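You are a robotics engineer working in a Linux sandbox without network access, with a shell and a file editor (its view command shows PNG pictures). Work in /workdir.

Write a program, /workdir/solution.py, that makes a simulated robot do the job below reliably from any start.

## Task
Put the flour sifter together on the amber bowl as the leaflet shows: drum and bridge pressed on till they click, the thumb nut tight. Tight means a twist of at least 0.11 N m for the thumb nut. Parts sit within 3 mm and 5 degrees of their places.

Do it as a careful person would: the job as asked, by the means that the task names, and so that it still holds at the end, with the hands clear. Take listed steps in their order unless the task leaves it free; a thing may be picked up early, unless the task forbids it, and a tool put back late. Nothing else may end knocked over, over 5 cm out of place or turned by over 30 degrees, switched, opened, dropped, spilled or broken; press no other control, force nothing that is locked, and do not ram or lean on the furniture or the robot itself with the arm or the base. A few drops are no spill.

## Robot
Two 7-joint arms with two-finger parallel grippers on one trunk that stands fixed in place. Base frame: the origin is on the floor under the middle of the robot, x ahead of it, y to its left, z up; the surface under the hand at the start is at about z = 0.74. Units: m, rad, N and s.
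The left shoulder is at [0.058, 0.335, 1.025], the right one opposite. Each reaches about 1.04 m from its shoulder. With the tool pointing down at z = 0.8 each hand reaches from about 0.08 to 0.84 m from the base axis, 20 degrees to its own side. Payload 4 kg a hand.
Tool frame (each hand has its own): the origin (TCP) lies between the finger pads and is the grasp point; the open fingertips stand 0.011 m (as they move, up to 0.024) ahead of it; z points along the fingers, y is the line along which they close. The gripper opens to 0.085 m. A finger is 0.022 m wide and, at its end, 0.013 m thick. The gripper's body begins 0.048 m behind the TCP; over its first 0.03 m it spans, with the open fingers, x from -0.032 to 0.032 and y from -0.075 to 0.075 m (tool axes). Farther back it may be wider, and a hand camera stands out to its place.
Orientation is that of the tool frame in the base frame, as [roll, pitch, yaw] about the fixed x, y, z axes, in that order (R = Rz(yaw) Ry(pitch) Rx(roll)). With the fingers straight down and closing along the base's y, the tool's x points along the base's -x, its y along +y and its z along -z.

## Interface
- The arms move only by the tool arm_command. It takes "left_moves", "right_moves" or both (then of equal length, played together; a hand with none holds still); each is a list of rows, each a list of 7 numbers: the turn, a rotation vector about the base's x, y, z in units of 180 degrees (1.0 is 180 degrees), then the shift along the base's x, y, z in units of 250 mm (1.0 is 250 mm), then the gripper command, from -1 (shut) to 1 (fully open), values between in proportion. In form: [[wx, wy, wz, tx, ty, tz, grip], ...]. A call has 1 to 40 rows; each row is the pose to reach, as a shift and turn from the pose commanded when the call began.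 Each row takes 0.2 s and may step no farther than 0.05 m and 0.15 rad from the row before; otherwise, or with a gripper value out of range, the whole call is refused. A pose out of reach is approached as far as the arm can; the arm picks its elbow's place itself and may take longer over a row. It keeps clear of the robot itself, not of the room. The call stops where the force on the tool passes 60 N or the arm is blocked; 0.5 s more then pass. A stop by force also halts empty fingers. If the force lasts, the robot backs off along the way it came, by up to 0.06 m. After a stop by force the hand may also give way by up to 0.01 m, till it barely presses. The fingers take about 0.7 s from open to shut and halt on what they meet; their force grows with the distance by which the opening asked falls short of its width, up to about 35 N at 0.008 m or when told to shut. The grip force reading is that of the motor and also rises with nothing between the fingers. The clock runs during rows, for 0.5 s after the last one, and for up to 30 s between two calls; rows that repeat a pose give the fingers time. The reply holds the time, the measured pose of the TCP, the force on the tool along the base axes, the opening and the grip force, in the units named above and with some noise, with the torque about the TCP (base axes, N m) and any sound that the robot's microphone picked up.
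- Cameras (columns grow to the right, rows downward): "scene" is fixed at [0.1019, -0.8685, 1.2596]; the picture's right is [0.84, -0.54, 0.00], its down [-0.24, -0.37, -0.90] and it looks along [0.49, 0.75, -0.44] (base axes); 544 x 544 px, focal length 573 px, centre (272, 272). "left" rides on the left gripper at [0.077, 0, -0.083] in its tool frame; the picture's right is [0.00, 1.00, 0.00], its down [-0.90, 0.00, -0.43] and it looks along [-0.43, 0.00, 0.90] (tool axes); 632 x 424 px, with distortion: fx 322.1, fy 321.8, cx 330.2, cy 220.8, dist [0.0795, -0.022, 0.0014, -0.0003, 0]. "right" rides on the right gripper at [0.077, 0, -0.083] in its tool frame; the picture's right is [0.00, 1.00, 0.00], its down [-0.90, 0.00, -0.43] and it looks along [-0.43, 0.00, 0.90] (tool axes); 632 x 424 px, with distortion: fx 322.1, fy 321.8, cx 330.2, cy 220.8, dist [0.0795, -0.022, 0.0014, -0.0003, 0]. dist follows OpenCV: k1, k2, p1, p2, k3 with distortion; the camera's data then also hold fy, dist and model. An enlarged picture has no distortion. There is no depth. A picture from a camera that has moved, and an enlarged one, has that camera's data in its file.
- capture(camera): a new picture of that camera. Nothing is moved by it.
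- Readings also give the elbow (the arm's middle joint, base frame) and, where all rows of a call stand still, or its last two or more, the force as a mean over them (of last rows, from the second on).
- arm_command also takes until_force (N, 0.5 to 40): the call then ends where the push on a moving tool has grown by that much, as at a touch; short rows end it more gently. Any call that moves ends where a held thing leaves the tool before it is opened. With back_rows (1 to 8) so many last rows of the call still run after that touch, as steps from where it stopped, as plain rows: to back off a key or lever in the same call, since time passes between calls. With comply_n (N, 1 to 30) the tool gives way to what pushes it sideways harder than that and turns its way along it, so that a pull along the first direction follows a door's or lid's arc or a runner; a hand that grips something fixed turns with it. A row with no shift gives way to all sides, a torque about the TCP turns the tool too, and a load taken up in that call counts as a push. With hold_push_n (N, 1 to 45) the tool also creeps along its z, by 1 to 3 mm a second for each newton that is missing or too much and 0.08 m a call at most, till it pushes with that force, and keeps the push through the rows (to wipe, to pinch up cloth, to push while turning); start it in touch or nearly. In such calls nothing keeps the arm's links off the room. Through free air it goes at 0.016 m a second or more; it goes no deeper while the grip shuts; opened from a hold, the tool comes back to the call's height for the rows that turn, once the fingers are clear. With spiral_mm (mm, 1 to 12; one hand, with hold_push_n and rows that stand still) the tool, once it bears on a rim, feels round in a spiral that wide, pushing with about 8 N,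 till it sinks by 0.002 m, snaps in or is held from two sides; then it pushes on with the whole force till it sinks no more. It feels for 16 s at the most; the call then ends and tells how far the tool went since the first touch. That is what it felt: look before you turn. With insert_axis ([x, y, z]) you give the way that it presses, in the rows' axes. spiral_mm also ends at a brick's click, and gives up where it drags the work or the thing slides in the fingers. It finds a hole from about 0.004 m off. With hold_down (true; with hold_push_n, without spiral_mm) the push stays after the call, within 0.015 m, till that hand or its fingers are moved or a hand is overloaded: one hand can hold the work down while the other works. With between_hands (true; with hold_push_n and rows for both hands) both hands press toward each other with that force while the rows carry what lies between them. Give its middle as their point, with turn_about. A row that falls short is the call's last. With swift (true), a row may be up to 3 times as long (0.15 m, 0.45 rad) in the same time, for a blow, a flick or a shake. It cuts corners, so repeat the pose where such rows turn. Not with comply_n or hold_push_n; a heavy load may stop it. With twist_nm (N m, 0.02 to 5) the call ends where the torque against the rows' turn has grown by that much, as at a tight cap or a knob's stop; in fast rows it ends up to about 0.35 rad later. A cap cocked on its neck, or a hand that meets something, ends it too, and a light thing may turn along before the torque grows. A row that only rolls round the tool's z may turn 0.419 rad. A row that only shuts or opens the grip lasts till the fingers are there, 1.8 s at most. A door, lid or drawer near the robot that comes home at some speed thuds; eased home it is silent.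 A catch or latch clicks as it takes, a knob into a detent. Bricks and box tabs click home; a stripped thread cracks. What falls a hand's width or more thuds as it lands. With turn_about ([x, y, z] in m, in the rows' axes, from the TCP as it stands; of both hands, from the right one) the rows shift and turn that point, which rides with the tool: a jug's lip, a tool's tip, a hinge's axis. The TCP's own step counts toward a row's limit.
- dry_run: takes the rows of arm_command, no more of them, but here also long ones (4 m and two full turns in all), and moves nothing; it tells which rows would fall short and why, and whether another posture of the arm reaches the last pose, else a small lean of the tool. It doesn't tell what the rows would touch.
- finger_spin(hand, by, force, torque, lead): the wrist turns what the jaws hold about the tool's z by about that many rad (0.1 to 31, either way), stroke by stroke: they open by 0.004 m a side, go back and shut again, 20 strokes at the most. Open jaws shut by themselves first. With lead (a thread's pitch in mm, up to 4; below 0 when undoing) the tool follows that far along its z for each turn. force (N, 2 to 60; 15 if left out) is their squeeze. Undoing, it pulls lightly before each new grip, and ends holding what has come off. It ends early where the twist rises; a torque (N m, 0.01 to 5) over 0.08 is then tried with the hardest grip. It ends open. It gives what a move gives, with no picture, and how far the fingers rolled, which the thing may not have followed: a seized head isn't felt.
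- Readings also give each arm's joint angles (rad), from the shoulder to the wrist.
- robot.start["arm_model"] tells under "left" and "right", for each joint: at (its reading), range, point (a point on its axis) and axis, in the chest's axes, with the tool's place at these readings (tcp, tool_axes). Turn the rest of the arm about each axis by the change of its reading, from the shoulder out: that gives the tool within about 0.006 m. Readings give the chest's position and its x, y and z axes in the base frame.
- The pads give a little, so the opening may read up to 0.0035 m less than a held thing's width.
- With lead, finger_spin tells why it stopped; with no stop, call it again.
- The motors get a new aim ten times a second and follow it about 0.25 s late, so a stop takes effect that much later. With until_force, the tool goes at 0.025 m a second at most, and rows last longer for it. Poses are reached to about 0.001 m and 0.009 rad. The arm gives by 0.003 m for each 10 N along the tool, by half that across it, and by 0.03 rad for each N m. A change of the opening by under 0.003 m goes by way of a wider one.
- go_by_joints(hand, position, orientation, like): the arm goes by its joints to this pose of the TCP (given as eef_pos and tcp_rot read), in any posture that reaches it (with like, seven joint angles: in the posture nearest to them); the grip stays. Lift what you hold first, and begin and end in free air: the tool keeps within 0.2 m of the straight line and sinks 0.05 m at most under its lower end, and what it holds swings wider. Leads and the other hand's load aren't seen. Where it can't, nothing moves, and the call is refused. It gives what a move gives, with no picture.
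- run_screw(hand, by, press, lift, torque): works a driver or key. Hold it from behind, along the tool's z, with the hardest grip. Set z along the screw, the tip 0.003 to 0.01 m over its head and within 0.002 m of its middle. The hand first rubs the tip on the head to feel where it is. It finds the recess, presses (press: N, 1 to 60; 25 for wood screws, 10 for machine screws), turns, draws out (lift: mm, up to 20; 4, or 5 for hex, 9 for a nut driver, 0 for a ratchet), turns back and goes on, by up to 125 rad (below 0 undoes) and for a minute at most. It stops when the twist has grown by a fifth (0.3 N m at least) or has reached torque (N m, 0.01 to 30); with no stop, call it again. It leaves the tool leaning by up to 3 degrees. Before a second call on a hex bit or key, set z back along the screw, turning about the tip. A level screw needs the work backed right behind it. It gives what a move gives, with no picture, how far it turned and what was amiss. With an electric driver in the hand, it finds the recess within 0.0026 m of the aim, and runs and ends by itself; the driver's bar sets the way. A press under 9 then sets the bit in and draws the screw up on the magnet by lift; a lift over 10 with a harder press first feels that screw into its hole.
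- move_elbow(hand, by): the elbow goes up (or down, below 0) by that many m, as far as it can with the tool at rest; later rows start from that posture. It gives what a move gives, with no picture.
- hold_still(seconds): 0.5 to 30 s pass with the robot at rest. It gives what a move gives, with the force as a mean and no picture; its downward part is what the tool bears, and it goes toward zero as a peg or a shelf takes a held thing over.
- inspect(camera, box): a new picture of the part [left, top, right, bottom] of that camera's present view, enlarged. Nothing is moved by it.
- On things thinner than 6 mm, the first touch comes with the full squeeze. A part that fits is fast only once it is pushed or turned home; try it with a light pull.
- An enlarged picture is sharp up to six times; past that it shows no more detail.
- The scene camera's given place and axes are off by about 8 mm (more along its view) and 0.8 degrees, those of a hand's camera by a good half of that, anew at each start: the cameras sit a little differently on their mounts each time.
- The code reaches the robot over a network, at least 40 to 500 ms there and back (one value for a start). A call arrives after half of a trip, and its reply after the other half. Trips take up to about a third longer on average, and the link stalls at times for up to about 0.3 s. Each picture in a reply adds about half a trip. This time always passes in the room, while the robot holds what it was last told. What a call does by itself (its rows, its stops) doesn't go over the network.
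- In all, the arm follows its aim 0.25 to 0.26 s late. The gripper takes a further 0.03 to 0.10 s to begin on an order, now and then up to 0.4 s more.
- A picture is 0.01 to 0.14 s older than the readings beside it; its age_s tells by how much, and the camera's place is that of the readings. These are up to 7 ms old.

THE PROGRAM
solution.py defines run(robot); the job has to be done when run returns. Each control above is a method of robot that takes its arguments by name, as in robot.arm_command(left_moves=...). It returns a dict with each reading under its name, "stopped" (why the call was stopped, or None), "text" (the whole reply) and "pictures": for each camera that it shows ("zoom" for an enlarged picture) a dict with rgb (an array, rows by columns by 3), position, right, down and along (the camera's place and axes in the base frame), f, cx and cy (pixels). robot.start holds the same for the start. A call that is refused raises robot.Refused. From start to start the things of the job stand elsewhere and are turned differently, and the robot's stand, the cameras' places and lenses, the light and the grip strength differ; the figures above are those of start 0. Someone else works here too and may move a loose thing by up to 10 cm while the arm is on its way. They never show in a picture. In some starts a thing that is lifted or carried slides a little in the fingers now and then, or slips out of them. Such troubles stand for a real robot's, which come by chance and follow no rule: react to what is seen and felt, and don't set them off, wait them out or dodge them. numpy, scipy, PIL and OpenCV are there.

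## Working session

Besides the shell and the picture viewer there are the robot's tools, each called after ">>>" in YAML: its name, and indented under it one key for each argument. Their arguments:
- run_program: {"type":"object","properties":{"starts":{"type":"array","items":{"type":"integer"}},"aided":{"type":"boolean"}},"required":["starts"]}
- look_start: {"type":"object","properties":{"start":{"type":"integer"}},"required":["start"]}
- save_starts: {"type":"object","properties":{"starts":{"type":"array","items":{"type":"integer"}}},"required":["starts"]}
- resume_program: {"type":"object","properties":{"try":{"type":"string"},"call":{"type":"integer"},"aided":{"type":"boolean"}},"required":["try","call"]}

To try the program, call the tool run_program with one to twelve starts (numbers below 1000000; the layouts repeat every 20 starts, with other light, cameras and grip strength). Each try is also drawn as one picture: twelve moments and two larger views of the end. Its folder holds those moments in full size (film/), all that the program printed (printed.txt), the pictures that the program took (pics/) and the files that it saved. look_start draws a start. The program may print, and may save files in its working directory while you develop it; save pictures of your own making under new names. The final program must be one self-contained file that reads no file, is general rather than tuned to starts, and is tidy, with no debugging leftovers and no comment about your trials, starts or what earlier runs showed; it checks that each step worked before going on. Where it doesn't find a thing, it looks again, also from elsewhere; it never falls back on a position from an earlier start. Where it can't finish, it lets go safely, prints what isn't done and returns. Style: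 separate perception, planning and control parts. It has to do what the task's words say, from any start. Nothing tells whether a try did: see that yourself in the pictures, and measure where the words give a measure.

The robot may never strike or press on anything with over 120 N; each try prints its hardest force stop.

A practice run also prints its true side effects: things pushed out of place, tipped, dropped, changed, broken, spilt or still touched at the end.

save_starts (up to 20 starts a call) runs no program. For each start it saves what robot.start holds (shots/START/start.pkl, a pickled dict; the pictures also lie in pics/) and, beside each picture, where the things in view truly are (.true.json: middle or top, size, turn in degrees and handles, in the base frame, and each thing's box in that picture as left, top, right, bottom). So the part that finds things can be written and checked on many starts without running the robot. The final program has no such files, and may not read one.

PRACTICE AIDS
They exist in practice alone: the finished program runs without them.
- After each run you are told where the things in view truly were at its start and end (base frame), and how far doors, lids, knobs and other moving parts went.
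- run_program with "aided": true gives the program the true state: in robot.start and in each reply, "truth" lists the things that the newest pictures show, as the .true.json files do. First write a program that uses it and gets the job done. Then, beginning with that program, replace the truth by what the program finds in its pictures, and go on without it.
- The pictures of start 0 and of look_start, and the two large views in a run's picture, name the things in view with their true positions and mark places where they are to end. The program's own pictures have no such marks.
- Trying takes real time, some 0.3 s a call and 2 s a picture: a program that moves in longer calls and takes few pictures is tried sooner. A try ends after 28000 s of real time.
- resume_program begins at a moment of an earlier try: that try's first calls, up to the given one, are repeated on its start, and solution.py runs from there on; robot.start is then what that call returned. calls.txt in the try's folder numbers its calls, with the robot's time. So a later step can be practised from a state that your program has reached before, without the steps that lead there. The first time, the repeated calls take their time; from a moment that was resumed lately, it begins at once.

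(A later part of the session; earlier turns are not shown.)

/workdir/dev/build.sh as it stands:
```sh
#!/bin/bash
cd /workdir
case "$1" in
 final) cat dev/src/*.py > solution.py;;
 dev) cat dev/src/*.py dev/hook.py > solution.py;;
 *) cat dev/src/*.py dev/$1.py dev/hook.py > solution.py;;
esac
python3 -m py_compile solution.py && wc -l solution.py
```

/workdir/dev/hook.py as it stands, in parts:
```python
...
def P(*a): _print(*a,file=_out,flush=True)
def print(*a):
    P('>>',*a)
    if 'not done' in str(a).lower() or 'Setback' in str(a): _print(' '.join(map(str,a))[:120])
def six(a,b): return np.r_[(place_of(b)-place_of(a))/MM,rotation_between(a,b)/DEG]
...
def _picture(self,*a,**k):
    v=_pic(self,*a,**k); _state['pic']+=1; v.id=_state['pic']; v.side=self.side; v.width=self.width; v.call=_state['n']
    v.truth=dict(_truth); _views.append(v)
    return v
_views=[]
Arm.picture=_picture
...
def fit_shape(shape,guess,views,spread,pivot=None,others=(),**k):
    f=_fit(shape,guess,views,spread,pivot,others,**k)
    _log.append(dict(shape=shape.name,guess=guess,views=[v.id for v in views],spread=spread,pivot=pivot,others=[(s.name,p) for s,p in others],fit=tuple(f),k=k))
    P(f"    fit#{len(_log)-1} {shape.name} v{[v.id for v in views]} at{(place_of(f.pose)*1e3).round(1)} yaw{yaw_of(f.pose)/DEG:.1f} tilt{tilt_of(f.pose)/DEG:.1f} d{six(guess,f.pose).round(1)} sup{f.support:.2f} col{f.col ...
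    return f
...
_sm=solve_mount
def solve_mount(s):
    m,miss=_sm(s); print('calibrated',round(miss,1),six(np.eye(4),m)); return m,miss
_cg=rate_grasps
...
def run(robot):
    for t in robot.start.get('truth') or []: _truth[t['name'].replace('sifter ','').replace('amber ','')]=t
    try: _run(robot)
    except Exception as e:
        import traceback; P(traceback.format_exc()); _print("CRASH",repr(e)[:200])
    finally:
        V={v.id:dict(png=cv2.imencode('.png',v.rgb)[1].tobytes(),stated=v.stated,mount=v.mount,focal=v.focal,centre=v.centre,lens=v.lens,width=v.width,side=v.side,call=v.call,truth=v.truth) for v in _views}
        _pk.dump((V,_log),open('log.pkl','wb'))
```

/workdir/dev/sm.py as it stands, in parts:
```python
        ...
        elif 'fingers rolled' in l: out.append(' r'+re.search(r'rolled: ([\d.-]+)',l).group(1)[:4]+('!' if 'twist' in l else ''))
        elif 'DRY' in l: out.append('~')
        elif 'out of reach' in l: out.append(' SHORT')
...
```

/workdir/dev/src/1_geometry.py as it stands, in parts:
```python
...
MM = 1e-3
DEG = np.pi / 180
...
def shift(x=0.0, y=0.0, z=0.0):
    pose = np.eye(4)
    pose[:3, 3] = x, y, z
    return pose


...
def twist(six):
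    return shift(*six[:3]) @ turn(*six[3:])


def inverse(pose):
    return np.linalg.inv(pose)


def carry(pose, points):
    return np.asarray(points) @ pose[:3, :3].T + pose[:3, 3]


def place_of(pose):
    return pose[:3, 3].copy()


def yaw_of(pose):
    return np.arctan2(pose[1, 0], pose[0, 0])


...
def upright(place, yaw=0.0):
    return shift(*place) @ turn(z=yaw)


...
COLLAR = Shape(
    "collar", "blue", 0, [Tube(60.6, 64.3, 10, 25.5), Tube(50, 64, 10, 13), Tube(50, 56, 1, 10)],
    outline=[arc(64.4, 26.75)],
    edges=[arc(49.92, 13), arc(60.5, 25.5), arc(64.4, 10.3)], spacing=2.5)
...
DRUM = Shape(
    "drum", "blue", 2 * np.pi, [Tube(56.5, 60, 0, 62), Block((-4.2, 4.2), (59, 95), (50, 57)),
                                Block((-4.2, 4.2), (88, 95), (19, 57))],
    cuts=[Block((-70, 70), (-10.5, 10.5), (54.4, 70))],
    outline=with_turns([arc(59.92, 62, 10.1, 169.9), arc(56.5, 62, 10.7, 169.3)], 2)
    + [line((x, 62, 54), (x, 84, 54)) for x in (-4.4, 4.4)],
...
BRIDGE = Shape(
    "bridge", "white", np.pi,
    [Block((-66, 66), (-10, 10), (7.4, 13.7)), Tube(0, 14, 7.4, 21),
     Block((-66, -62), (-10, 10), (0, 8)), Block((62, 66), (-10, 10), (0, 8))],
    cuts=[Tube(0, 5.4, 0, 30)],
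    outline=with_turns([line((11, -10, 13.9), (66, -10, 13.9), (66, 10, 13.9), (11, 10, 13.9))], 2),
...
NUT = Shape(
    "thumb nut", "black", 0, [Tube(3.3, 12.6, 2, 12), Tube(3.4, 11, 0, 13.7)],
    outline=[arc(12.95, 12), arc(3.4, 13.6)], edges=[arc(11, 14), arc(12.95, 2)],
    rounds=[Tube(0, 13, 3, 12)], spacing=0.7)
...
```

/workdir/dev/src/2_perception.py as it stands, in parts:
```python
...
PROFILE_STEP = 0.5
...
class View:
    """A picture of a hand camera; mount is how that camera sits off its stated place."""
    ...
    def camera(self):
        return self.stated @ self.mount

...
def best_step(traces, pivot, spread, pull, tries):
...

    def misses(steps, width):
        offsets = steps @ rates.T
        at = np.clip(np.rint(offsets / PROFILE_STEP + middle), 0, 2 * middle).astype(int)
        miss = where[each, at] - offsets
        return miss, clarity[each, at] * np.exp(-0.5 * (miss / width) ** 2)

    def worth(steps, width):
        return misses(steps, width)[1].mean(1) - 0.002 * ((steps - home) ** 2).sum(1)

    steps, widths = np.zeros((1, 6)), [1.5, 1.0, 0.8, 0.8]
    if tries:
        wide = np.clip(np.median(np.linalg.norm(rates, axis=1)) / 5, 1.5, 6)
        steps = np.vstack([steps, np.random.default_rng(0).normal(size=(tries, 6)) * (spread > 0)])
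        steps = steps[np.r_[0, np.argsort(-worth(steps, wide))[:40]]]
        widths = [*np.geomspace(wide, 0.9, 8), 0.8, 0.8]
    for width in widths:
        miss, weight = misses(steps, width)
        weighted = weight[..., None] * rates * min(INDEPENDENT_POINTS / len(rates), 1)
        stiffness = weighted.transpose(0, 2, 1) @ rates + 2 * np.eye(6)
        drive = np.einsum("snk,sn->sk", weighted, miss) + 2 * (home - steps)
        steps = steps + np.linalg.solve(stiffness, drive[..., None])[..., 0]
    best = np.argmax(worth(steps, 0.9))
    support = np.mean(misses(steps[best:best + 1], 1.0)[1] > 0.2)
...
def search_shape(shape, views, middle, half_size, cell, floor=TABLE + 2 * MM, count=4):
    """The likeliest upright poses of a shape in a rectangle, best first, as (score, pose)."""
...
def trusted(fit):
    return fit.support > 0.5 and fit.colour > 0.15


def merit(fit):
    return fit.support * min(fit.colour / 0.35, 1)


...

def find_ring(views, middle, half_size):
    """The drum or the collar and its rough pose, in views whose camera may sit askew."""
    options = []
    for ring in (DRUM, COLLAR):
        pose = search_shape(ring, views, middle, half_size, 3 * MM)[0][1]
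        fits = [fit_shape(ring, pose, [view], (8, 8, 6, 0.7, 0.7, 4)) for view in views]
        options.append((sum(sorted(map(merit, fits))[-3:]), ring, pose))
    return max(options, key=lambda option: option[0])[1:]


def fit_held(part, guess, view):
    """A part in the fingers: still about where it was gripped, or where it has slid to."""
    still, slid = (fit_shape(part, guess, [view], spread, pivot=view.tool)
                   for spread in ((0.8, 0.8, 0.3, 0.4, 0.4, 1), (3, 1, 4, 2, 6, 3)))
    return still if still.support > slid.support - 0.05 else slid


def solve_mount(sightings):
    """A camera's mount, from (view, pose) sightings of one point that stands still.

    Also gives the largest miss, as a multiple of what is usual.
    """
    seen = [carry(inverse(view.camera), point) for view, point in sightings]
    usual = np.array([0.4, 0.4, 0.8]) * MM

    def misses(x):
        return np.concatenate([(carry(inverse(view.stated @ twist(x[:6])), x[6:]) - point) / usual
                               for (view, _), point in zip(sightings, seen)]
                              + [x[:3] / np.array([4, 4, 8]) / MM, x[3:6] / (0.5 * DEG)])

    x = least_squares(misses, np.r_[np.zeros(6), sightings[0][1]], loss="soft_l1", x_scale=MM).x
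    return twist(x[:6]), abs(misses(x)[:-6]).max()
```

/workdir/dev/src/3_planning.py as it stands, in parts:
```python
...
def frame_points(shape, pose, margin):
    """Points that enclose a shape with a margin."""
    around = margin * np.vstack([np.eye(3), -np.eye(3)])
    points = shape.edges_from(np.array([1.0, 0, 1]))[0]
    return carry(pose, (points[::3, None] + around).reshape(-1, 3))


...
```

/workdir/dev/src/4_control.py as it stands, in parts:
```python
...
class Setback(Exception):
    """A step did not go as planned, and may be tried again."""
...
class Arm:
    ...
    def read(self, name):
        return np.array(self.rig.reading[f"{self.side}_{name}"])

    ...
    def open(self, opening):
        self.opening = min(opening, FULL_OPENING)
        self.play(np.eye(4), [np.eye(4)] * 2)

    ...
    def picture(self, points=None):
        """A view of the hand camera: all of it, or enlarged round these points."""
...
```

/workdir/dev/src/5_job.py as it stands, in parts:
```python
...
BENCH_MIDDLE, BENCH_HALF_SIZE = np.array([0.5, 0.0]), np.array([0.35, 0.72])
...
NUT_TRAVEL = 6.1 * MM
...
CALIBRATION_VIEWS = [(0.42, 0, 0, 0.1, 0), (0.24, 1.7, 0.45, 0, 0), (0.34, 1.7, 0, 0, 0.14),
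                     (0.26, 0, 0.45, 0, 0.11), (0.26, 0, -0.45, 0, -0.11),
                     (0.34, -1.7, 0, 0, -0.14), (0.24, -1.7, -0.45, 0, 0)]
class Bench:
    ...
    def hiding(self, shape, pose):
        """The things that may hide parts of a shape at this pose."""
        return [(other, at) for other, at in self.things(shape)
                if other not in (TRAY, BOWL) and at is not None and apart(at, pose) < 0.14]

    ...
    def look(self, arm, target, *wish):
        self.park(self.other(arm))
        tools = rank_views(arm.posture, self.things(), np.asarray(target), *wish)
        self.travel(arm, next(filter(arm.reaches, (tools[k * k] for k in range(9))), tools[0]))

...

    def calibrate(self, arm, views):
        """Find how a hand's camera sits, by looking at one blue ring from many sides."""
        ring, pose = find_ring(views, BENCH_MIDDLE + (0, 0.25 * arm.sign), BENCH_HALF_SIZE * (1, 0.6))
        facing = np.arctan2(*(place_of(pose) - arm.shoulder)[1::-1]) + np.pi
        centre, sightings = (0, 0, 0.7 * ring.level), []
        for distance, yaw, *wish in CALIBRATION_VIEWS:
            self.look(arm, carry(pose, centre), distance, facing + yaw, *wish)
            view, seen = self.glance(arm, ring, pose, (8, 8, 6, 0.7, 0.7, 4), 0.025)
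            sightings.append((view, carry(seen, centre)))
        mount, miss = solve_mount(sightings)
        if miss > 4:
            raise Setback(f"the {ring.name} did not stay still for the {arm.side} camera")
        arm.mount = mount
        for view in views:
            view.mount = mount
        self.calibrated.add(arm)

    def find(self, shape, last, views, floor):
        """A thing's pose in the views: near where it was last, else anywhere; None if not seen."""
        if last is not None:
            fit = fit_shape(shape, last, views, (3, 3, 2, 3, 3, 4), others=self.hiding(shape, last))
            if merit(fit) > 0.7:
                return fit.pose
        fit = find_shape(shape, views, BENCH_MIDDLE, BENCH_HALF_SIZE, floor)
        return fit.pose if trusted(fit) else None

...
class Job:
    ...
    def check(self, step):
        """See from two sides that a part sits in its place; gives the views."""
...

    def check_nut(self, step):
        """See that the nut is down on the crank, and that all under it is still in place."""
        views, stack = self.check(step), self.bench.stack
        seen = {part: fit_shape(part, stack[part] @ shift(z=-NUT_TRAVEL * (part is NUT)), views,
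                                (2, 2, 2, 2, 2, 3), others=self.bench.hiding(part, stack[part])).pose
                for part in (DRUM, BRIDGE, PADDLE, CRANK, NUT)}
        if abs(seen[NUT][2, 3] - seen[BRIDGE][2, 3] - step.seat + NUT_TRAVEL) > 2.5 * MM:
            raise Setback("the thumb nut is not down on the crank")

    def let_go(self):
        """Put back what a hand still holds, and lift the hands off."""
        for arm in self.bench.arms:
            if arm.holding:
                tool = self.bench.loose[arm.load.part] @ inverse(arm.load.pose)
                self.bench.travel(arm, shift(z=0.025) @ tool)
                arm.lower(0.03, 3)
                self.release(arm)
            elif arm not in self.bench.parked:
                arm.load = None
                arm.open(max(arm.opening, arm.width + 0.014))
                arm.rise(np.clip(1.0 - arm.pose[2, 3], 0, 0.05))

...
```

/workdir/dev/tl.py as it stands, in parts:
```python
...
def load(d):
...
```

```bash
cd /workdir; d=runs/027_start212; ls $d/pics | head -50 | tr '\n' ' '; cat $d/pics/$(ls $d/pics | grep json | sed -n 20p); grep -n "fit#\|calib\|Setback" $d/out.txt | sed -n 1,75p | cut -c1-170
```

```text
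000_left.json 000_left.png 000_right.json 000_right.png 000_scene.json 000_scene.png 008_left.json 008_left.png 011_left.json 011_left.png 015_left.json 015_left.png 018_left.json 018_left.png 022_left.json 022_left.png 026_left.json 026_left.png 029_left.json 029_left.png 033_left.json 033_left.png 037_zoom.json 037_zoom.png 041_zoom.json 041_zoom.png 044_zoom.json 044_zoom.png 048_zoom.json 048_zoom.png 051_zoom.json 051_zoom.png 055_zoom.json 055_zoom.png 058_zoom.json 058_zoom.png 063_right.json 063_right.png 066_right.json 066_right.png 070_right.json 070_right.png 074_right.json 074_right.png 078_zoom.json 078_zoom.png 082_zoom.json 082_zoom.png 085_zoom.json 085_zoom.png {"position": [0.5747, -0.3667, 1.1176], "right": [-0.0057, -0.9999, -0.0153], "down": [-0.9309, -0.0003, 0.3655], "along": [-0.3654, 0.0163, -0.9307], "f": 322.1, "cx": 330.2, "cy": 220.8, "fy": 321.8, "dist": [0.0795, -0.022, 0.0014, -0.0003, 0], "model": "radial", "age_s": 0.029}12:    fit#0 drum v[1] at[558.6  33.5 747.8] yaw78.3 tilt0.1 d[-5.4 -6.5  5.8 -0.1 -0.1  0.4] sup0.42 col0.85
13:    fit#1 drum v[2] at[559.6  34.2 749. ] yaw77.0 tilt0.3 d[-4.4 -5.8  7.   0.1  0.2 -0.9] sup0.53 col0.85
14:    fit#2 drum v[3] at[556.5  30.9 730.1] yaw77.8 tilt0.2 d[ -7.5  -9.1 -11.9   0.2  -0.1  -0.1] sup0.81 col0.85
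15:    fit#3 drum v[4] at[564.1  37.3 734.8] yaw77.9 tilt0.1 d[ 0.1 -2.7 -7.2  0.1 -0.1  0. ] sup0.71 col0.44
16:    fit#4 drum v[5] at[559.5  34.8 748.3] yaw78.0 tilt0.1 d[-4.5 -5.2  6.3 -0.1 -0.1  0.1] sup0.42 col0.85
17:    fit#5 drum v[6] at[560.4  38.2 753.8] yaw77.9 tilt0.6 d[-3.6 -1.8 11.8  0.2  0.5  0. ] sup0.94 col0.93
18:    fit#6 drum v[7] at[554.8  30.3 741.8] yaw76.7 tilt0.1 d[-9.2 -9.7 -0.2  0.  -0.1 -1.2] sup0.60 col0.71
19:    fit#7 drum v[8] at[561.4  36.9 733.9] yaw77.9 tilt0.2 d[-2.6 -3.1 -8.1 -0.2 -0.  -0. ] sup0.76 col0.72
20:    fit#8 collar v[1] at[561.8  31.  739.3] yaw0.0 tilt0.2 d[ 0.8 -3.  -2.7  0.2  0.   0. ] sup0.89 col0.91
21:    fit#9 collar v[2] at[561.9  30.5 741.4] yaw-0.0 tilt0.3 d[ 0.9 -3.5 -0.6  0.1 -0.3  0. ] sup0.95 col0.79
22:    fit#10 collar v[3] at[560.5  28.4 742.8] yaw-0.0 tilt0.0 d[-0.5 -5.6  0.8 -0.   0.   0. ] sup0.98 col1.00
23:    fit#11 collar v[4] at[559.6  31.1 743.2] yaw0.0 tilt0.1 d[-1.4 -2.9  1.2  0.1  0.   0. ] sup0.94 col0.74
24:    fit#12 collar v[5] at[562.3  31.1 739.1] yaw0.0 tilt0.2 d[ 1.3 -2.9 -2.9  0.2  0.   0. ] sup0.88 col0.91
25:    fit#13 collar v[6] at[562.2  31.5 742.3] yaw-0.0 tilt0.2 d[ 1.2 -2.5  0.3  0.  -0.2  0. ] sup0.95 col0.76
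26:    fit#14 collar v[7] at[560.2  28.9 743.5] yaw0.0 tilt0.3 d[-0.8 -5.1  1.5 -0.2 -0.2  0. ] sup0.92 col0.91
27:    fit#15 collar v[8] at[559.7  31.7 743.1] yaw0.0 tilt0.1 d[-1.3 -2.3  1.1  0.1  0.   0. ] sup0.94 col0.86
29:    fit#16 collar v[9] at[560.8  30.6 742.1] yaw-0.0 tilt0.1 d[-0.2 -3.4  0.1  0.1 -0.1  0. ] sup1.00 col0.99
31:    fit#17 collar v[10] at[559.   28.4 743. ] yaw0.0 tilt0.4 d[-2.  -5.6  1.   0.3  0.3  0. ] sup0.99 col0.85
33:    fit#18 collar v[11] at[557.4  27.2 742.7] yaw0.0 tilt0.2 d[-3.6 -6.8  0.7  0.1  0.2  0. ] sup1.00 col0.94
35:    fit#19 collar v[12] at[560.1  32.1 741.2] yaw-0.0 tilt0.0 d[-0.9 -1.9 -0.8 -0.   0.   0. ] sup1.00 col0.98
37:    fit#20 collar v[13] at[560.2  28.8 742. ] yaw0.0 tilt0.0 d[-0.8 -5.2  0.   0.   0.   0. ] sup1.00 col1.00
39:    fit#21 collar v[14] at[561.4  27.1 742. ] yaw-0.0 tilt0.2 d[ 0.4 -6.9 -0.  -0.1  0.1  0. ] sup1.00 col0.96
41:    fit#22 collar v[15] at[562.2  27.2 743.1] yaw0.0 tilt0.3 d[ 1.2 -6.8  1.1 -0.3 -0.2  0. ] sup0.98 col0.90
42:>> calibrated 1.1 [ 0.63 -3.    2.47 -0.25  0.16  0.51]
48:    fit#23 drum v[16] at[ 369.6 -311.7  735.8] yaw103.7 tilt0.2 d[-5.4  4.3 -6.2 -0.2 -0.1  0.9] sup0.80 col0.76
49:    fit#24 drum v[17] at[ 367.3 -314.9  734.3] yaw101.2 tilt0.3 d[-7.7  1.1 -7.7 -0.2 -0.2 -1.6] sup0.75 col0.80
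50:    fit#25 drum v[18] at[ 370.1 -320.1  736.9] yaw103.7 tilt0.2 d[-4.9 -4.1 -5.1 -0.2 -0.   0.9] sup0.88 col0.90
51:    fit#26 drum v[19] at[ 368.5 -313.1  736.7] yaw103.4 tilt0.2 d[-6.5  2.9 -5.3 -0.  -0.2  0.6] sup0.87 col0.96
52:    fit#27 collar v[16] at[562.6  24.3 734.2] yaw-0.0 tilt0.9 d[ 1.6 13.3 -7.8 -0.8  0.2  0. ] sup0.95 col0.80
53:    fit#28 collar v[17] at[562.2  18.3 739.8] yaw-0.0 tilt0.3 d[ 1.2  7.3 -2.2  0.1 -0.2  0. ] sup0.96 col0.70
54:    fit#29 collar v[18] at[563.6  22.1 735. ] yaw-0.0 tilt0.2 d[ 2.6 11.1 -7.  -0.1  0.2  0. ] sup0.93 col0.65
55:    fit#30 collar v[19] at[561.9  29.1 731.4] yaw0.0 tilt0.3 d[  0.9  18.1 -10.6  -0.3  -0.1   0. ] sup0.86 col0.82
57:    fit#31 collar v[20] at[563.1  29.9 730.2] yaw0.0 tilt0.1 d[  2.1  18.9 -11.8  -0.1  -0.1   0. ] sup1.00 col0.97
59:    fit#32 collar v[21] at[559.6  26.2 730.2] yaw-0.0 tilt0.2 d[ -1.4  15.2 -11.8   0.1  -0.2   0. ] sup0.99 col0.90
61:    fit#33 collar v[22] at[562.1  30.6 742. ] yaw0.0 tilt0.1 d[ 1.1 19.6 -0.   0.1  0.   0. ] sup0.57 col0.61
63:    fit#34 collar v[23] at[565.8  27.2 730.2] yaw-0.0 tilt0.2 d[  4.8  16.2 -11.8  -0.2   0.    0. ] sup1.00 col0.97
65:    fit#35 collar v[24] at[562.6  31.4 742.2] yaw-0.0 tilt0.0 d[ 1.6 20.4  0.2 -0.   0.   0. ] sup0.60 col0.62
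67:    fit#36 collar v[25] at[565.3  25.4 731.9] yaw-0.0 tilt0.1 d[  4.3  14.4 -10.1  -0.    0.1   0. ] sup1.00 col0.98
69:    fit#37 collar v[26] at[561.2  28.3 729.8] yaw-0.0 tilt0.3 d[  0.2  17.3 -12.2  -0.2   0.1   0. ] sup0.99 col0.84
70:>> calibrated 13.3 [ 3.26  5.14 -8.84  0.   -0.45  0.15]
71:>> Setback: the collar did not stay still for the right camera.
84:    fit#38 drum v[31] at[ 369.6 -312.1  736.1] yaw103.8 tilt0.2 d[-5.4  3.9 -5.9 -0.2  0.   1. ] sup0.79 col0.79
85:    fit#39 drum v[32] at[ 367.3 -314.9  733.9] yaw101.2 tilt0.5 d[-7.7  1.1 -8.1 -0.3 -0.4 -1.7] sup0.83 col0.85
86:    fit#40 drum v[33] at[ 370.1 -319.8  737.1] yaw103.8 tilt0.2 d[-4.9 -3.8 -4.9 -0.2 -0.   0.9] sup0.87 col0.90
87:    fit#41 drum v[34] at[ 368.5 -312.8  736.8] yaw103.7 tilt0.1 d[-6.5  3.2 -5.2 -0.  -0.1  0.8] sup0.88 col0.95
88:    fit#42 collar v[31] at[562.5  24.1 734. ] yaw-0.0 tilt0.8 d[-1.5 13.1 -8.  -0.8  0.3  0. ] sup0.95 col0.81
89:    fit#43 collar v[32] at[562.3  18.4 739.7] yaw-0.0 tilt0.3 d[-1.7  7.4 -2.3  0.2 -0.2  0. ] sup0.94 col0.74
90:    fit#44 collar v[33] at[563.4  22.5 735.4] yaw-0.0 tilt0.2 d[-0.6 11.5 -6.6 -0.1  0.1  0. ] sup0.92 col0.71
91:    fit#45 collar v[34] at[561.9  29.2 731.4] yaw0.0 tilt0.3 d[ -2.1  18.2 -10.6  -0.3  -0.1   0. ] sup0.87 col0.82
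93:    fit#46 collar v[35] at[563.2  29.7 730.3] yaw0.0 tilt0.1 d[ -0.8  18.7 -11.7  -0.1  -0.1   0. ] sup1.00 col0.97
95:    fit#47 collar v[36] at[559.3  26.1 730.2] yaw-0.0 tilt0.2 d[ -4.7  15.1 -11.8   0.1  -0.2   0. ] sup0.99 col0.89
97:    fit#48 collar v[37] at[560.7  30.6 735.2] yaw0.0 tilt0.1 d[-3.3 19.6 -6.8 -0.  -0.1  0. ] sup0.61 col0.74
99:    fit#49 collar v[38] at[565.9  27.2 730.5] yaw-0.0 tilt0.2 d[  1.9  16.2 -11.5  -0.2   0.    0. ] sup1.00 col0.98
101:    fit#50 collar v[39] at[563.6  30.  745.8] yaw0.0 tilt0.1 d[-0.4 19.   3.8  0.1  0.1  0. ] sup0.62 col0.53
103:    fit#51 collar v[40] at[565.4  25.5 732. ] yaw-0.0 tilt0.1 d[  1.4  14.5 -10.   -0.1   0.    0. ] sup1.00 col0.96
105:    fit#52 collar v[41] at[561.4  28.6 729.8] yaw-0.0 tilt0.3 d[ -2.6  17.6 -12.2  -0.2   0.1   0. ] sup0.99 col0.82
106:>> calibrated 16.1 [ 3.64  5.4  -8.71  0.06 -0.49  0.07]
107:>> Setback: the collar did not stay still for the right camera.
120:    fit#53 drum v[46] at[ 369.6 -312.   735.9] yaw103.8 tilt0.2 d[-5.4  4.  -6.1 -0.2 -0.1  1. ] sup0.80 col0.79
121:    fit#54 drum v[47] at[ 367.1 -314.7  734. ] yaw101.4 tilt0.4 d[-7.9  1.3 -8.  -0.3 -0.3 -1.5] sup0.82 col0.84
122:    fit#55 drum v[48] at[ 370.1 -319.8  737.1] yaw103.7 tilt0.2 d[-4.9 -3.8 -4.9 -0.2 -0.   0.8] sup0.89 col0.90
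123:    fit#56 drum v[49] at[ 368.2 -313.   736.8] yaw103.7 tilt0.1 d[-6.8  3.  -5.2 -0.1 -0.   0.9] sup0.88 col0.95
124:    fit#57 collar v[46] at[562.4  24.3 734. ] yaw-0.0 tilt0.8 d[-1.6 13.3 -8.  -0.8  0.2  0. ] sup0.96 col0.81
125:    fit#58 collar v[47] at[561.7  18.7 739.9] yaw-0.0 tilt0.3 d[-2.3  7.7 -2.1  0.2 -0.2  0. ] sup0.95 col0.69
126:    fit#59 collar v[48] at[563.5  22.5 734.9] yaw-0.0 tilt0.2 d[-0.5 11.5 -7.1 -0.1  0.2  0. ] sup0.91 col0.65
127:    fit#60 collar v[49] at[561.7  29.4 731.6] yaw0.0 tilt0.3 d[ -2.3  18.4 -10.4  -0.3  -0.1   0. ] sup0.87 col0.83
129:    fit#61 collar v[50] at[562.8  29.8 730. ] yaw0.0 tilt0.1 d[ -1.2  18.8 -12.   -0.1  -0.1   0. ] sup1.00 col0.96
131:    fit#62 collar v[51] at[559.3  26.3 730.1] yaw-0.0 tilt0.2 d[ -4.7  15.3 -11.9   0.1  -0.2   0. ] sup0.99 col0.89
133:    fit#63 collar v[52] at[561.9  30.5 741.8] yaw0.0 tilt0.0 d[-2.1 19.5 -0.2  0.   0.   0. ] sup0.57 col0.61
135:    fit#64 collar v[53] at[565.7  27.3 730.1] yaw-0.0 tilt0.2 d[  1.7  16.3 -11.9  -0.2   0.    0. ] sup1.00 col0.97
137:    fit#65 collar v[54] at[564.   30.3 745.9] yaw0.0 tilt0.1 d[ 0.  19.3  3.9  0.   0.1  0. ] sup0.60 col0.53
139:    fit#66 collar v[55] at[565.4  25.7 732.1] yaw-0.0 tilt0.1 d[ 1.4 14.7 -9.9 -0.   0.1  0. ] sup1.00 col0.97
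141:    fit#67 collar v[56] at[561.2  28.3 729.8] yaw-0.0 tilt0.2 d[ -2.8  17.3 -12.2  -0.2   0.2   0. ] sup0.99 col0.82
142:>> calibrated 16.7 [ 3.38  5.78 -8.58  0.14 -0.46  0.16]
143:>> Setback: the collar did not stay still for the right camera.
```

```bash
cd /workdir/dev && python3 - <<'EOF'
import re
def sub(f,a,b,n=1):
    s=open(f).read(); assert s.count(a)>=1,(f,a); assert n==0 or s.count(a)==n,(f,a,s.count(a)); open(f,'w').write(s.replace(a,b))
# hook: keep only compressed pictures
sub('hook.py',"    v.truth=dict(_truth); _views.append(v)\n","    _views[v.id]=dict(png=cv2.imencode('.png',v.rgb)[1].tobytes(),stated=v.stated,mount=v.mount,focal=v.focal,centre=v.centre,lens=v.lens,width=v.width,side=v.side,call=v.call,truth=dict(_truth))\n")
sub('hook.py',"_views=[]","_views={}")
s=open('hook.py').read()
s=re.sub(r"        V=\{v\.id.*\n","",s).replace("_pk.dump((V,_log),open('log.pkl','wb'))","_pk.dump((_views,_log),open('log.pkl','wb'))\n        import resource; u=resource.getrusage(resource.RUSAGE_SELF); P('>> cpu',round(u.ru_utime+u.ru_stime),'MB',u.ru_maxrss//1024)")
s=s.replace("""def solve_mount(s):
    m,miss=_sm(s); print('calibrated',round(miss,1),six(np.eye(4),m)); return m,miss""","""def solve_mount(s):
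    m,p,miss=_sm(s); print('calibrated',round(miss,1),six(np.eye(4),m)); return m,p,miss""")
s=s.replace("fit=tuple(f),k=k))","fit=tuple(f),k=k,mounts=[v.mount for v in views]))")
open('hook.py','w').write(s)

f='src/2_perception.py'
sub(f,'''    def misses(steps, width):
        offsets = steps @ rates.T
        at = np.clip(np.rint(offsets / PROFILE_STEP + middle), 0, 2 * middle).astype(int)
        miss = where[each, at] - offsets
        return miss, clarity[each, at] * np.exp(-0.5 * (miss / width) ** 2)

    def worth(steps, width):
        return misses(steps, width)[1].mean(1) - 0.002 * ((steps - home) ** 2).sum(1)
''','''    def misses(steps, width, points=each):
        offsets = steps @ rates[points].T
        at = np.clip(np.rint(offsets / PROFILE_STEP + middle), 0, 2 * middle).astype(int)
        miss = where[points, at] - offsets
        return miss, clarity[points, at] * np.exp(-0.5 * (miss / width) ** 2)

    def worth(steps, width, points=each):
        return misses(steps, width, points)[1].mean(1) - 0.002 * ((steps - home) ** 2).sum(1)
''')
sub(f,'''        steps = steps[np.r_[0, np.argsort(-worth(steps, wide))[:40]]]
''','''        steps = steps[np.r_[0, np.argsort(-worth(steps, wide, each[::len(each) // 400 + 1]))[:40]]]
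''')
s=open(f).read()
a=s.index('def find_ring'); b=s.index('def fit_held')
s=s[:a]+'''def fit_askew(ring, guess, view):
    """A fit in a view whose camera may sit well off its stated place, above all along its axis."""
    fits = []
    for depth in (0, -14 * MM, 14 * MM):
        fits.append(fit_shape(ring, shift(*depth * view.camera[:3, 2]) @ guess, [view],
                              (7, 7, 6, 0.7, 0.7, 4)))
        if merit(fits[-1]) > 0.85:
            break
    return max(fits, key=merit)


def find_ring(views, middle, half_size):
    """The drum or the collar and its rough pose, in views of a camera not yet calibrated."""
    options = []
    for ring in (DRUM, COLLAR):
        pose = search_shape(ring, views, middle, half_size, 3 * MM)[0][1]
        fits = sorted((fit_askew(ring, pose, view) for view in views), key=merit)[-3:]
        place = np.median([place_of(fit.pose) for fit in fits], axis=0)
        options.append((sum(map(merit, fits)), ring, upright(place, yaw_of(fits[-1].pose))))
    return max(options, key=lambda option: option[0])[1:]


'''+s[b:]
a=s.index('def solve_mount')
s=s[:a]+'''def solve_mount(sightings):
    """A camera's mount, from (view, place) sightings of one point that stands still.

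    Also gives that point, and the largest miss as a multiple of what is usual.
    """
    seen = [carry(inverse(view.camera), point) for view, point in sightings]
    usual = np.array([0.4, 0.4, 0.8]) * MM

    def misses(x):
        return np.concatenate([(carry(inverse(view.stated @ twist(x[:6])), x[6:]) - point) / usual
                               for (view, _), point in zip(sightings, seen)]
                              + [x[:3] / np.array([4, 4, 8]) / MM, x[3:6] / (0.5 * DEG)])

    x = least_squares(misses, np.r_[np.zeros(6), sightings[0][1]], loss="soft_l1", x_scale=MM).x
    return twist(x[:6]), x[6:], abs(misses(x)[:-6]).max()


def find_mount(ring, pose, views):
    """A camera's mount, from its views of a ring at about this pose; None if they disagree."""
    centre = 0, 0, 0.7 * ring.level
    for _ in range(2):
        fits = [fit_askew(ring, pose, view) for view in views]
        sightings = [(view, carry(fit.pose, centre)) for view, fit in zip(views, fits)
                     if trusted(fit)]
        if len(sightings) < len(views) - 1:
            return None
        mount, point, miss = solve_mount(sightings)
        pose = shift(*point - carry(pose, centre)) @ pose
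        for view in views:
            view.mount = mount
    return mount if miss < 4 else None


'''
open(f,'w').write(s)
f='src/5_job.py'
s=open(f).read()
a=s.index('    def calibrate'); b=s.index('    def find(self')
s=s[:a]+'''    def calibrate(self, arm, views):
        """Find how a hand's camera sits, by looking at one blue ring from many sides."""
        ring, pose = find_ring(views, BENCH_MIDDLE + (0, 0.25 * arm.sign),
                               BENCH_HALF_SIZE * (1, 0.6))
        facing = np.arctan2(*(place_of(pose) - arm.shoulder)[1::-1]) + np.pi
        close_ups = []
        for distance, yaw, *wish in CALIBRATION_VIEWS:
            self.look(arm, carry(pose, (0, 0, 0.7 * ring.level)), distance, facing + yaw, *wish)
            close_ups.append(arm.picture(frame_points(ring, pose, 0.025)))
        mount = find_mount(ring, pose, close_ups)
        if mount is None:
            raise Setback(f"the {ring.name} did not stay still for the {arm.side} camera")
        arm.mount = mount
        for view in views:
            view.mount = mount
        self.calibrated.add(arm)

'''+s[b:]
open(f,'w').write(s)
EOF
cat > t_cal.py <<'EOF'
exec(open('/workdir/dev/tl.py').read())
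import json
d='/workdir/runs/027_start212/pics/'
def view(f):
    j=json.load(open(f[:-4]+'.json')); j['rgb']=cv2.imread(f)[...,::-1].copy(); return View(j,np.eye(4),0.085)
fs=sorted(glob.glob(d+'*.png'))
R=[f for f in fs if 'right' in f and '000_' not in f][:4]
Z=[f for f in fs if 'zoom' in f][7:14]
_sm=solve_mount
def solve_mount(s):
    r=_sm(s); print('  n',len(s),six(np.eye(4),r[0]),r[1]*1e3,round(r[2],2)); return r
t=time.time()
ring,pose=find_ring([view(f) for f in R],np.array([.5,-.25]),np.array([.35,.72*.6])); print(ring.name,place_of(pose)*1e3,time.time()-t)
t=time.time(); m=find_mount(ring,pose,[view(f) for f in Z]); print(m is not None,time.time()-t)
m=find_mount(ring,upright((.561,.011,.742)),[view(f) for f in Z]); print(m is not None)
EOF
python3 t_cal.py
```

```text
collar [562.28  22.04 735.14] 7.548496723175049
  n 7 [ 2.84  4.89 -9.   -0.06 -0.35  0.1 ] [560.69  27.71 758.8 ] 0.51
  n 7 [ 2.86  4.88 -9.   -0.07 -0.35  0.09] [560.68  27.72 758.78] 0.56
True 4.374765396118164
  n 7 [ 3.36  4.31 -8.93 -0.16 -0.41 -0.03] [560.59  27.54 758.9 ] 16.25
  n 7 [ 2.88  4.85 -8.99 -0.07 -0.35  0.1 ] [560.68  27.72 758.78] 0.56
True
```

```bash
cd /workdir/dev && python3 - <<'EOF'
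f='src/5_job.py'
s=open(f).read()
a=s.index('    def check_nut'); b=s.index('    def let_go')
s=s[:a]+'''    def check_nut(self, step):
        """See that the nut has gone all the way down to the crank."""
        views, stack = self.check(step), self.bench.stack
        bridge, nut = (fit_shape(part, pose, views, (2, 2, 2, 2, 2, 3),
                                 others=self.bench.hiding(part, pose)).pose for part, pose in
                       ((BRIDGE, stack[BRIDGE]), (NUT, shift(z=-NUT_TRAVEL) @ stack[NUT])))
        if abs(nut[2, 3] - bridge[2, 3] - step.seat + NUT_TRAVEL) > 2.5 * MM:
            raise Setback("the thumb nut is not down on the crank")

'''+s[b:]
open(f,'w').write(s)
s=open('sm.py').read()
s=s.replace("        elif 'DRY' in l","        elif l.startswith('>> cpu'): out.append(' '+l[3:].strip())\n        elif 'DRY' in l")
open('sm.py','w').write(s)
EOF
./build.sh dev
```

```text
1581 solution.py
```

>>> run_program:
  starts: [300,301,302,303,304,312]
  aided: true

```text
start 300: the program ran to its end; ended at 814 s after 324 calls; force stops 0; side effects: none; picture: runs/028_start300/film.png
truly, at the start (base frame, m): amber bowl middle [0.548, -0.069, 0.77], turned -65.0 degrees; sifter collar middle [0.407, 0.228, 0.757], turned -94.0 degrees; mesh disc middle [0.572, 0.183, 0.754], turned -91.0 degrees; sifter paddle middle [0.588, -0.373, 0.79], turned 3.0 degrees; sifter crank middle [0.617, -0.516, 0.762], turned 179.0 degrees; sifter drum middle [0.441, -0.406, 0.775], turned -170.0 degrees; sifter bridge middle [0.542, 0.385, 0.755], turned 43.0 degrees; thumb nut middle [0.474, -0.235, 0.747], turned 153.0 degrees; drum tray middle [0.51, -0.395, 0.746], turned -90.0 degrees; mesh tray middle [0.494, 0.224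, 0.746], turned -91.0 degrees; sifter leaflet middle [0.792, -0.09, 0.873], turned -90.0 degrees
truly, at the end (base frame, m): amber bowl middle [0.545, -0.068, 0.77], turned -68.0 degrees; sifter collar middle [0.544, -0.068, 0.803], turned -95.0 degrees; mesh disc middle [0.544, -0.068, 0.813], turned -91.0 degrees; sifter paddle middle [0.544, -0.068, 0.853], turned -6.0 degrees; sifter crank middle [0.547, -0.041, 0.894], turned 84.0 degrees; sifter drum middle [0.544, -0.087, 0.837], turned 180.0 degrees; sifter bridge middle [0.544, -0.068, 0.865], turned -1.0 degrees; thumb nut middle [0.545, -0.067, 0.895], turned 148.0 degrees; drum tray middle [0.51, -0.395, 0.746], turned -90.0 degrees; mesh tray middle [0.494, 0.224, 0.746], turned -91.0 degrees
Setback: the mesh disc is not where it was.

start 301: the program ran to its end; ended at 940 s after 413 calls; force stops 0; side effects: none; picture: runs/028_start301/film.png
truly, at the start (base frame, m): amber bowl middle [0.511, 0.041, 0.77], turned 173.0 degrees; sifter collar middle [0.355, 0.295, 0.757], turned -179.0 degrees; mesh disc middle [0.54, 0.247, 0.754], turned 30.0 degrees; sifter paddle middle [0.545, -0.245, 0.79], turned -45.0 degrees; sifter crank middle [0.352, -0.079, 0.758], turned -21.0 degrees; sifter drum middle [0.382, -0.269, 0.775], turned -180.0 degrees; sifter bridge middle [0.575, 0.373, 0.756], turned -178.0 degrees; thumb nut middle [0.449, -0.4, 0.751], turned -89.0 degrees; mesh tray middle [0.46, 0.315, 0.746], turned -90.0 degrees; drum tray middle [0.46, -0.295, 0.746], turned -90.0 degrees; sifter leaflet middle [0.742, 0.01, 0.873], turned -90.0 degrees
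truly, at the end (base frame, m): amber bowl middle [0.516, 0.068, 0.77], turned 175.0 degrees; sifter collar middle [0.517, 0.068, 0.803], turned -176.0 degrees; mesh disc middle [0.518, 0.069, 0.813], turned 36.0 degrees; sifter paddle middle [0.518, 0.068, 0.853], turned -89.0 degrees; sifter crank middle [0.517, 0.041, 0.894], turned -89.0 degrees; sifter drum middle [0.517, 0.087, 0.837], turned 2.0 degrees; sifter bridge middle [0.517, 0.068, 0.865], turned -177.0 degrees; thumb nut middle [0.517, 0.067, 0.895], turned -75.0 degrees; mesh tray middle [0.46, 0.315, 0.746], turned -90.0 degrees; drum tray middle [0.46, -0.295, 0.746], turned -90.0 degrees
Setback: the left arm was stopped on its way: stopped in row 7 (left hand): the held thing left the tool; the commanded 
Setback: the paddle is not in the fingers as it was.

start 302: the program ran to its end; ended at 836 s after 308 calls; force stops 0; side effects: none; picture: runs/028_start302/film.png
truly, at the start (base frame, m): amber bowl middle [0.429, -0.078, 0.77], turned 112.0 degrees; sifter collar middle [0.376, 0.181, 0.757], turned -89.0 degrees; mesh disc middle [0.54, 0.2, 0.754], turned 17.0 degrees; sifter paddle middle [0.527, -0.312, 0.79], turned 57.0 degrees; sifter crank middle [0.4, -0.345, 0.762], turned 140.0 degrees; sifter drum middle [0.337, -0.459, 0.775], turned 87.0 degrees; sifter bridge middle [0.536, 0.306, 0.755], turned -176.0 degrees; thumb nut middle [0.602, -0.507, 0.751], turned -96.0 degrees; mesh tray middle [0.454, 0.222, 0.746], turned -89.0 degrees; drum tray middle [0.46, -0.395, 0.746], turned -90.0 degrees; sifter leaflet middle [0.747, -0.04, 0.873], turned -89.0 degrees
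truly, at the end (base frame, m): amber bowl middle [0.428, -0.078, 0.77], turned 112.0 degrees; sifter collar middle [0.427, -0.078, 0.803], turned -87.0 degrees; mesh disc middle [0.427, -0.078, 0.813], turned 19.0 degrees; sifter paddle middle [0.427, -0.078, 0.853], turned 89.0 degrees; sifter crank middle [0.429, -0.051, 0.894], turned 87.0 degrees; sifter drum middle [0.428, -0.097, 0.837], turned -177.0 degrees; sifter bridge middle [0.427, -0.078, 0.865], turned -177.0 degrees; thumb nut middle [0.427, -0.077, 0.895], turned -92.0 degrees; drum tray middle [0.46, -0.395, 0.746], turned -90.0 degrees; mesh tray middle [0.454, 0.222, 0.746], turned -89.0 degrees

start 303: the program ran to its end; ended at 787 s after 319 calls; force stops 0; side effects: none; picture: runs/028_start303/film.png
truly, at the start (base frame, m): amber bowl middle [0.611, -0.11, 0.77], turned 34.0 degrees; sifter collar middle [0.472, 0.174, 0.757], turned -90.0 degrees; mesh disc middle [0.619, 0.207, 0.754], turned -176.0 degrees; sifter paddle middle [0.628, -0.392, 0.79], turned -173.0 degrees; sifter crank middle [0.628, -0.477, 0.762], turned 3.0 degrees; sifter drum middle [0.417, -0.34, 0.775], turned 76.0 degrees; sifter bridge middle [0.474, 0.32, 0.756], turned 44.0 degrees; thumb nut middle [0.453, -0.485, 0.751], turned 59.0 degrees; mesh tray middle [0.549, 0.215, 0.746], turned -90.0 degrees; drum tray middle [0.544, -0.4, 0.746], turned -87.0 degrees; sifter leaflet middle [0.847, -0.094, 0.873], turned -91.0 degrees
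truly, at the end (base frame, m): amber bowl middle [0.61, -0.11, 0.77], turned 33.0 degrees; sifter collar middle [0.609, -0.11, 0.803], turned -90.0 degrees; mesh disc middle [0.61, -0.111, 0.813], turned -178.0 degrees; sifter paddle middle [0.61, -0.11, 0.853], turned 178.0 degrees; sifter crank middle [0.611, -0.083, 0.894], turned 89.0 degrees; sifter drum middle [0.609, -0.129, 0.837], turned 178.0 degrees; sifter bridge middle [0.609, -0.11, 0.865], turned -2.0 degrees; thumb nut middle [0.61, -0.109, 0.895], turned 81.0 degrees; drum tray middle [0.544, -0.4, 0.746], turned -87.0 degrees

start 304: the program ran to its end; ended at 789 s after 292 calls; force stops 0; side effects: none; picture: runs/028_start304/film.png
truly, at the start (base frame, m): amber bowl middle [0.41, 0.038, 0.77], turned -141.0 degrees; sifter collar middle [0.394, 0.272, 0.757], turned 9.0 degrees; mesh disc middle [0.572, 0.243, 0.754], turned 104.0 degrees; sifter paddle middle [0.572, -0.231, 0.79], turned -26.0 degrees; sifter crank middle [0.601, -0.452, 0.758], turned 149.0 degrees; sifter drum middle [0.415, -0.194, 0.775], turned -180.0 degrees; sifter bridge middle [0.437, 0.447, 0.757], turned 143.0 degrees; thumb nut middle [0.419, -0.302, 0.751], turned 17.0 degrees; mesh tray middle [0.494, 0.302, 0.746], turned -91.0 degrees; drum tray middle [0.493, -0.219, 0.746], turned -90.0 degrees; sifter leaflet middle [0.794, 0.009, 0.873], turned -90.0 degrees
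truly, at the end (base frame, m): amber bowl middle [0.411, 0.039, 0.77], turned -142.0 degrees; sifter collar middle [0.412, 0.039, 0.803], turned 8.0 degrees; mesh disc middle [0.412, 0.04, 0.813], turned 103.0 degrees; sifter paddle middle [0.412, 0.039, 0.853], turned -3.0 degrees; sifter crank middle [0.41, 0.012, 0.894], turned -92.0 degrees; sifter drum middle [0.412, 0.058, 0.837], turned -1.0 degrees; sifter bridge middle [0.412, 0.039, 0.865], turned 179.0 degrees; thumb nut middle [0.412, 0.038, 0.895], turned 19.0 degrees; mesh tray middle [0.494, 0.302, 0.746], turned -91.0 degrees; drum tray middle [0.493, -0.219, 0.746], turned -90.0 degrees

start 312: the program ran to its end; ended at 952 s after 392 calls; force stops 0; side effects: none; picture: runs/028_start312/film.png
truly, at the start (base frame, m): amber bowl middle [0.365, -0.001, 0.77], turned 96.0 degrees; sifter collar middle [0.56, 0.028, 0.753], turned -91.0 degrees; mesh disc middle [0.399, 0.192, 0.754], turned 57.0 degrees; sifter paddle middle [0.35, -0.142, 0.786], turned -99.0 degrees; sifter crank middle [0.522, -0.105, 0.758], turned 104.0 degrees; sifter drum middle [0.347, -0.319, 0.775], turned 104.0 degrees; sifter bridge middle [0.6, 0.242, 0.756], turned -175.0 degrees; thumb nut middle [0.602, -0.552, 0.747], turned 180.0 degrees; mesh tray middle [0.46, 0.265, 0.746], turned -90.0 degrees; sifter leaflet middle [0.742, -0.04, 0.873], turned -90.0 degrees; drum tray middle [0.46, -0.345, 0.746], turned -90.0 degrees
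truly, at the end (base frame, m): amber bowl middle [0.364, -0.001, 0.77], turned 95.0 degrees; sifter collar middle [0.363, 0.0, 0.803], turned -37.0 degrees; mesh disc middle [0.363, -0.001, 0.813], turned 61.0 degrees; sifter paddle middle [0.363, 0.0, 0.853], turned -92.0 degrees; sifter crank middle [0.366, 0.026, 0.894], turned 86.0 degrees; sifter drum middle [0.364, -0.019, 0.837], turned -178.0 degrees; sifter bridge middle [0.363, 0.0, 0.865], turned -178.0 degrees; thumb nut middle [0.364, 0.001, 0.895], turned -100.0 degrees; drum tray middle [0.46, -0.345, 0.746], turned -90.0 degrees; mesh tray middle [0.46, 0.265, 0.746], turned -90.0 degrees
Setback: the left arm was stopped on its way: stopped in row 9 (left hand): the held thing left the tool; the commanded 
Setback: the left arm was stopped on its way: stopped in row 10 (left hand): the held thing left the tool; the commanded
```

```bash
cd /workdir/dev; python3 sm.py '028*'
```

```text
== 028_start300 cal0.5 cal0.5 cal0.6 cal0.6 |coll-l |mesh-l [Setback: the mesh disc is not where it was.] |mesh-l |drum-r <snap> |padd-r |brid-l <snap> |cran-r c0.0/1.0/3.2 |thum-r |thum-r r13.9 r15.5 r8.86! c0.0/-5.6/0.7 cr-pa 0 cr-dr -6 tilts [0, 0, 0, 1, 4, 0, 0, 1] [Done:] cpu 158 MB 244
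== 028_start301 cal0.7 cal0.7 cal0.5 cal0.5 |coll-l [Setback: the left arm was stopped on its way: stopped in row 7 (left hand): the held thing] |coll-l |mesh-l |drum-r <snap> |padd-r [Setback: the paddle is not in the fingers as it was.] s285.8/-34.7/45.1 |padd-r i0.3/2.6/0.2 |brid-l i2.3/0.4/1.5 <snap> |cran-r s1.2/7.0/0.5 c0.0/1.6/9.1 |thum-r |thum-l r16.5 r15.7 r5.74! c0.0/-6.8/0.6 cr-pa 0 cr-dr -1 tilts [0, 0, 0, 1, 4, 0, 0, 1] [Done:] cpu 223 MB 322
== 028_start302 cal0.3 cal0.2 cal0.6 cal0.7 |coll-l |mesh-l |drum-r <snap> |padd-r |brid-l <snap> |cran-r c0.0/0.5/2.6 |thum-r |thum-r r15.7 r12.5 r10.6! c0.0/-5.3/0.3 cr-pa -2 cr-dr -6 tilts [0, 0, 0, 1, 3, 0, 0, 1] [Done:] cpu 161 MB 329
== 028_start303 cal0.8 cal0.8 cal0.7 cal0.7 |coll-l |mesh-l |drum-r <snap> |padd-r |brid-l <snap> |cran-r c0.0/0.9/4.2 |thum-r |thum-r r13.6 r15.5 r8.84! c0.0/-5.8/0.3 cr-pa 1 cr-dr 1 tilts [0, 0, 0, 1, 4, 0, 0, 1] [Done:] cpu 159 MB 304
== 028_start304 cal0.5 cal0.6 cal0.5 cal0.4 |coll-l |mesh-l |drum-r i1.3/2.7/1.5 <snap> |padd-r |brid-l <snap> |cran-r c0.0/0.8/4.5 |thum-r |thum-l r16.9 r15.7 r6.61! c0.0/-6.4/0.6 cr-pa 1 cr-dr -1 tilts [0, 0, 0, 1, 4, 0, 0, 1, 0, 0] [Done:] cpu 138 MB 246
== 028_start312 cal0.5 cal0.5 cal1.8 cal1.8 |coll-l [Setback: the left arm was stopped on its way: stopped in row 9 (left hand): the held thing] |coll-l [Setback: the left arm was stopped on its way: stopped in row 10 (left hand): the held thin] |coll-r |mesh-l |drum-r i2.5/0.2/2.7 <snap> |padd-r |brid-l <snap> |cran-r c0.0/-0.2/2.8 |thum-r |thum-r r13.9 r12.5 r12.2! c0.0/-5.4/0.6 cr-pa -2 cr-dr -6 tilts [0, 0, 0, 1, 4, 0, 0, 1] [Done:] cpu 220 MB 317
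```

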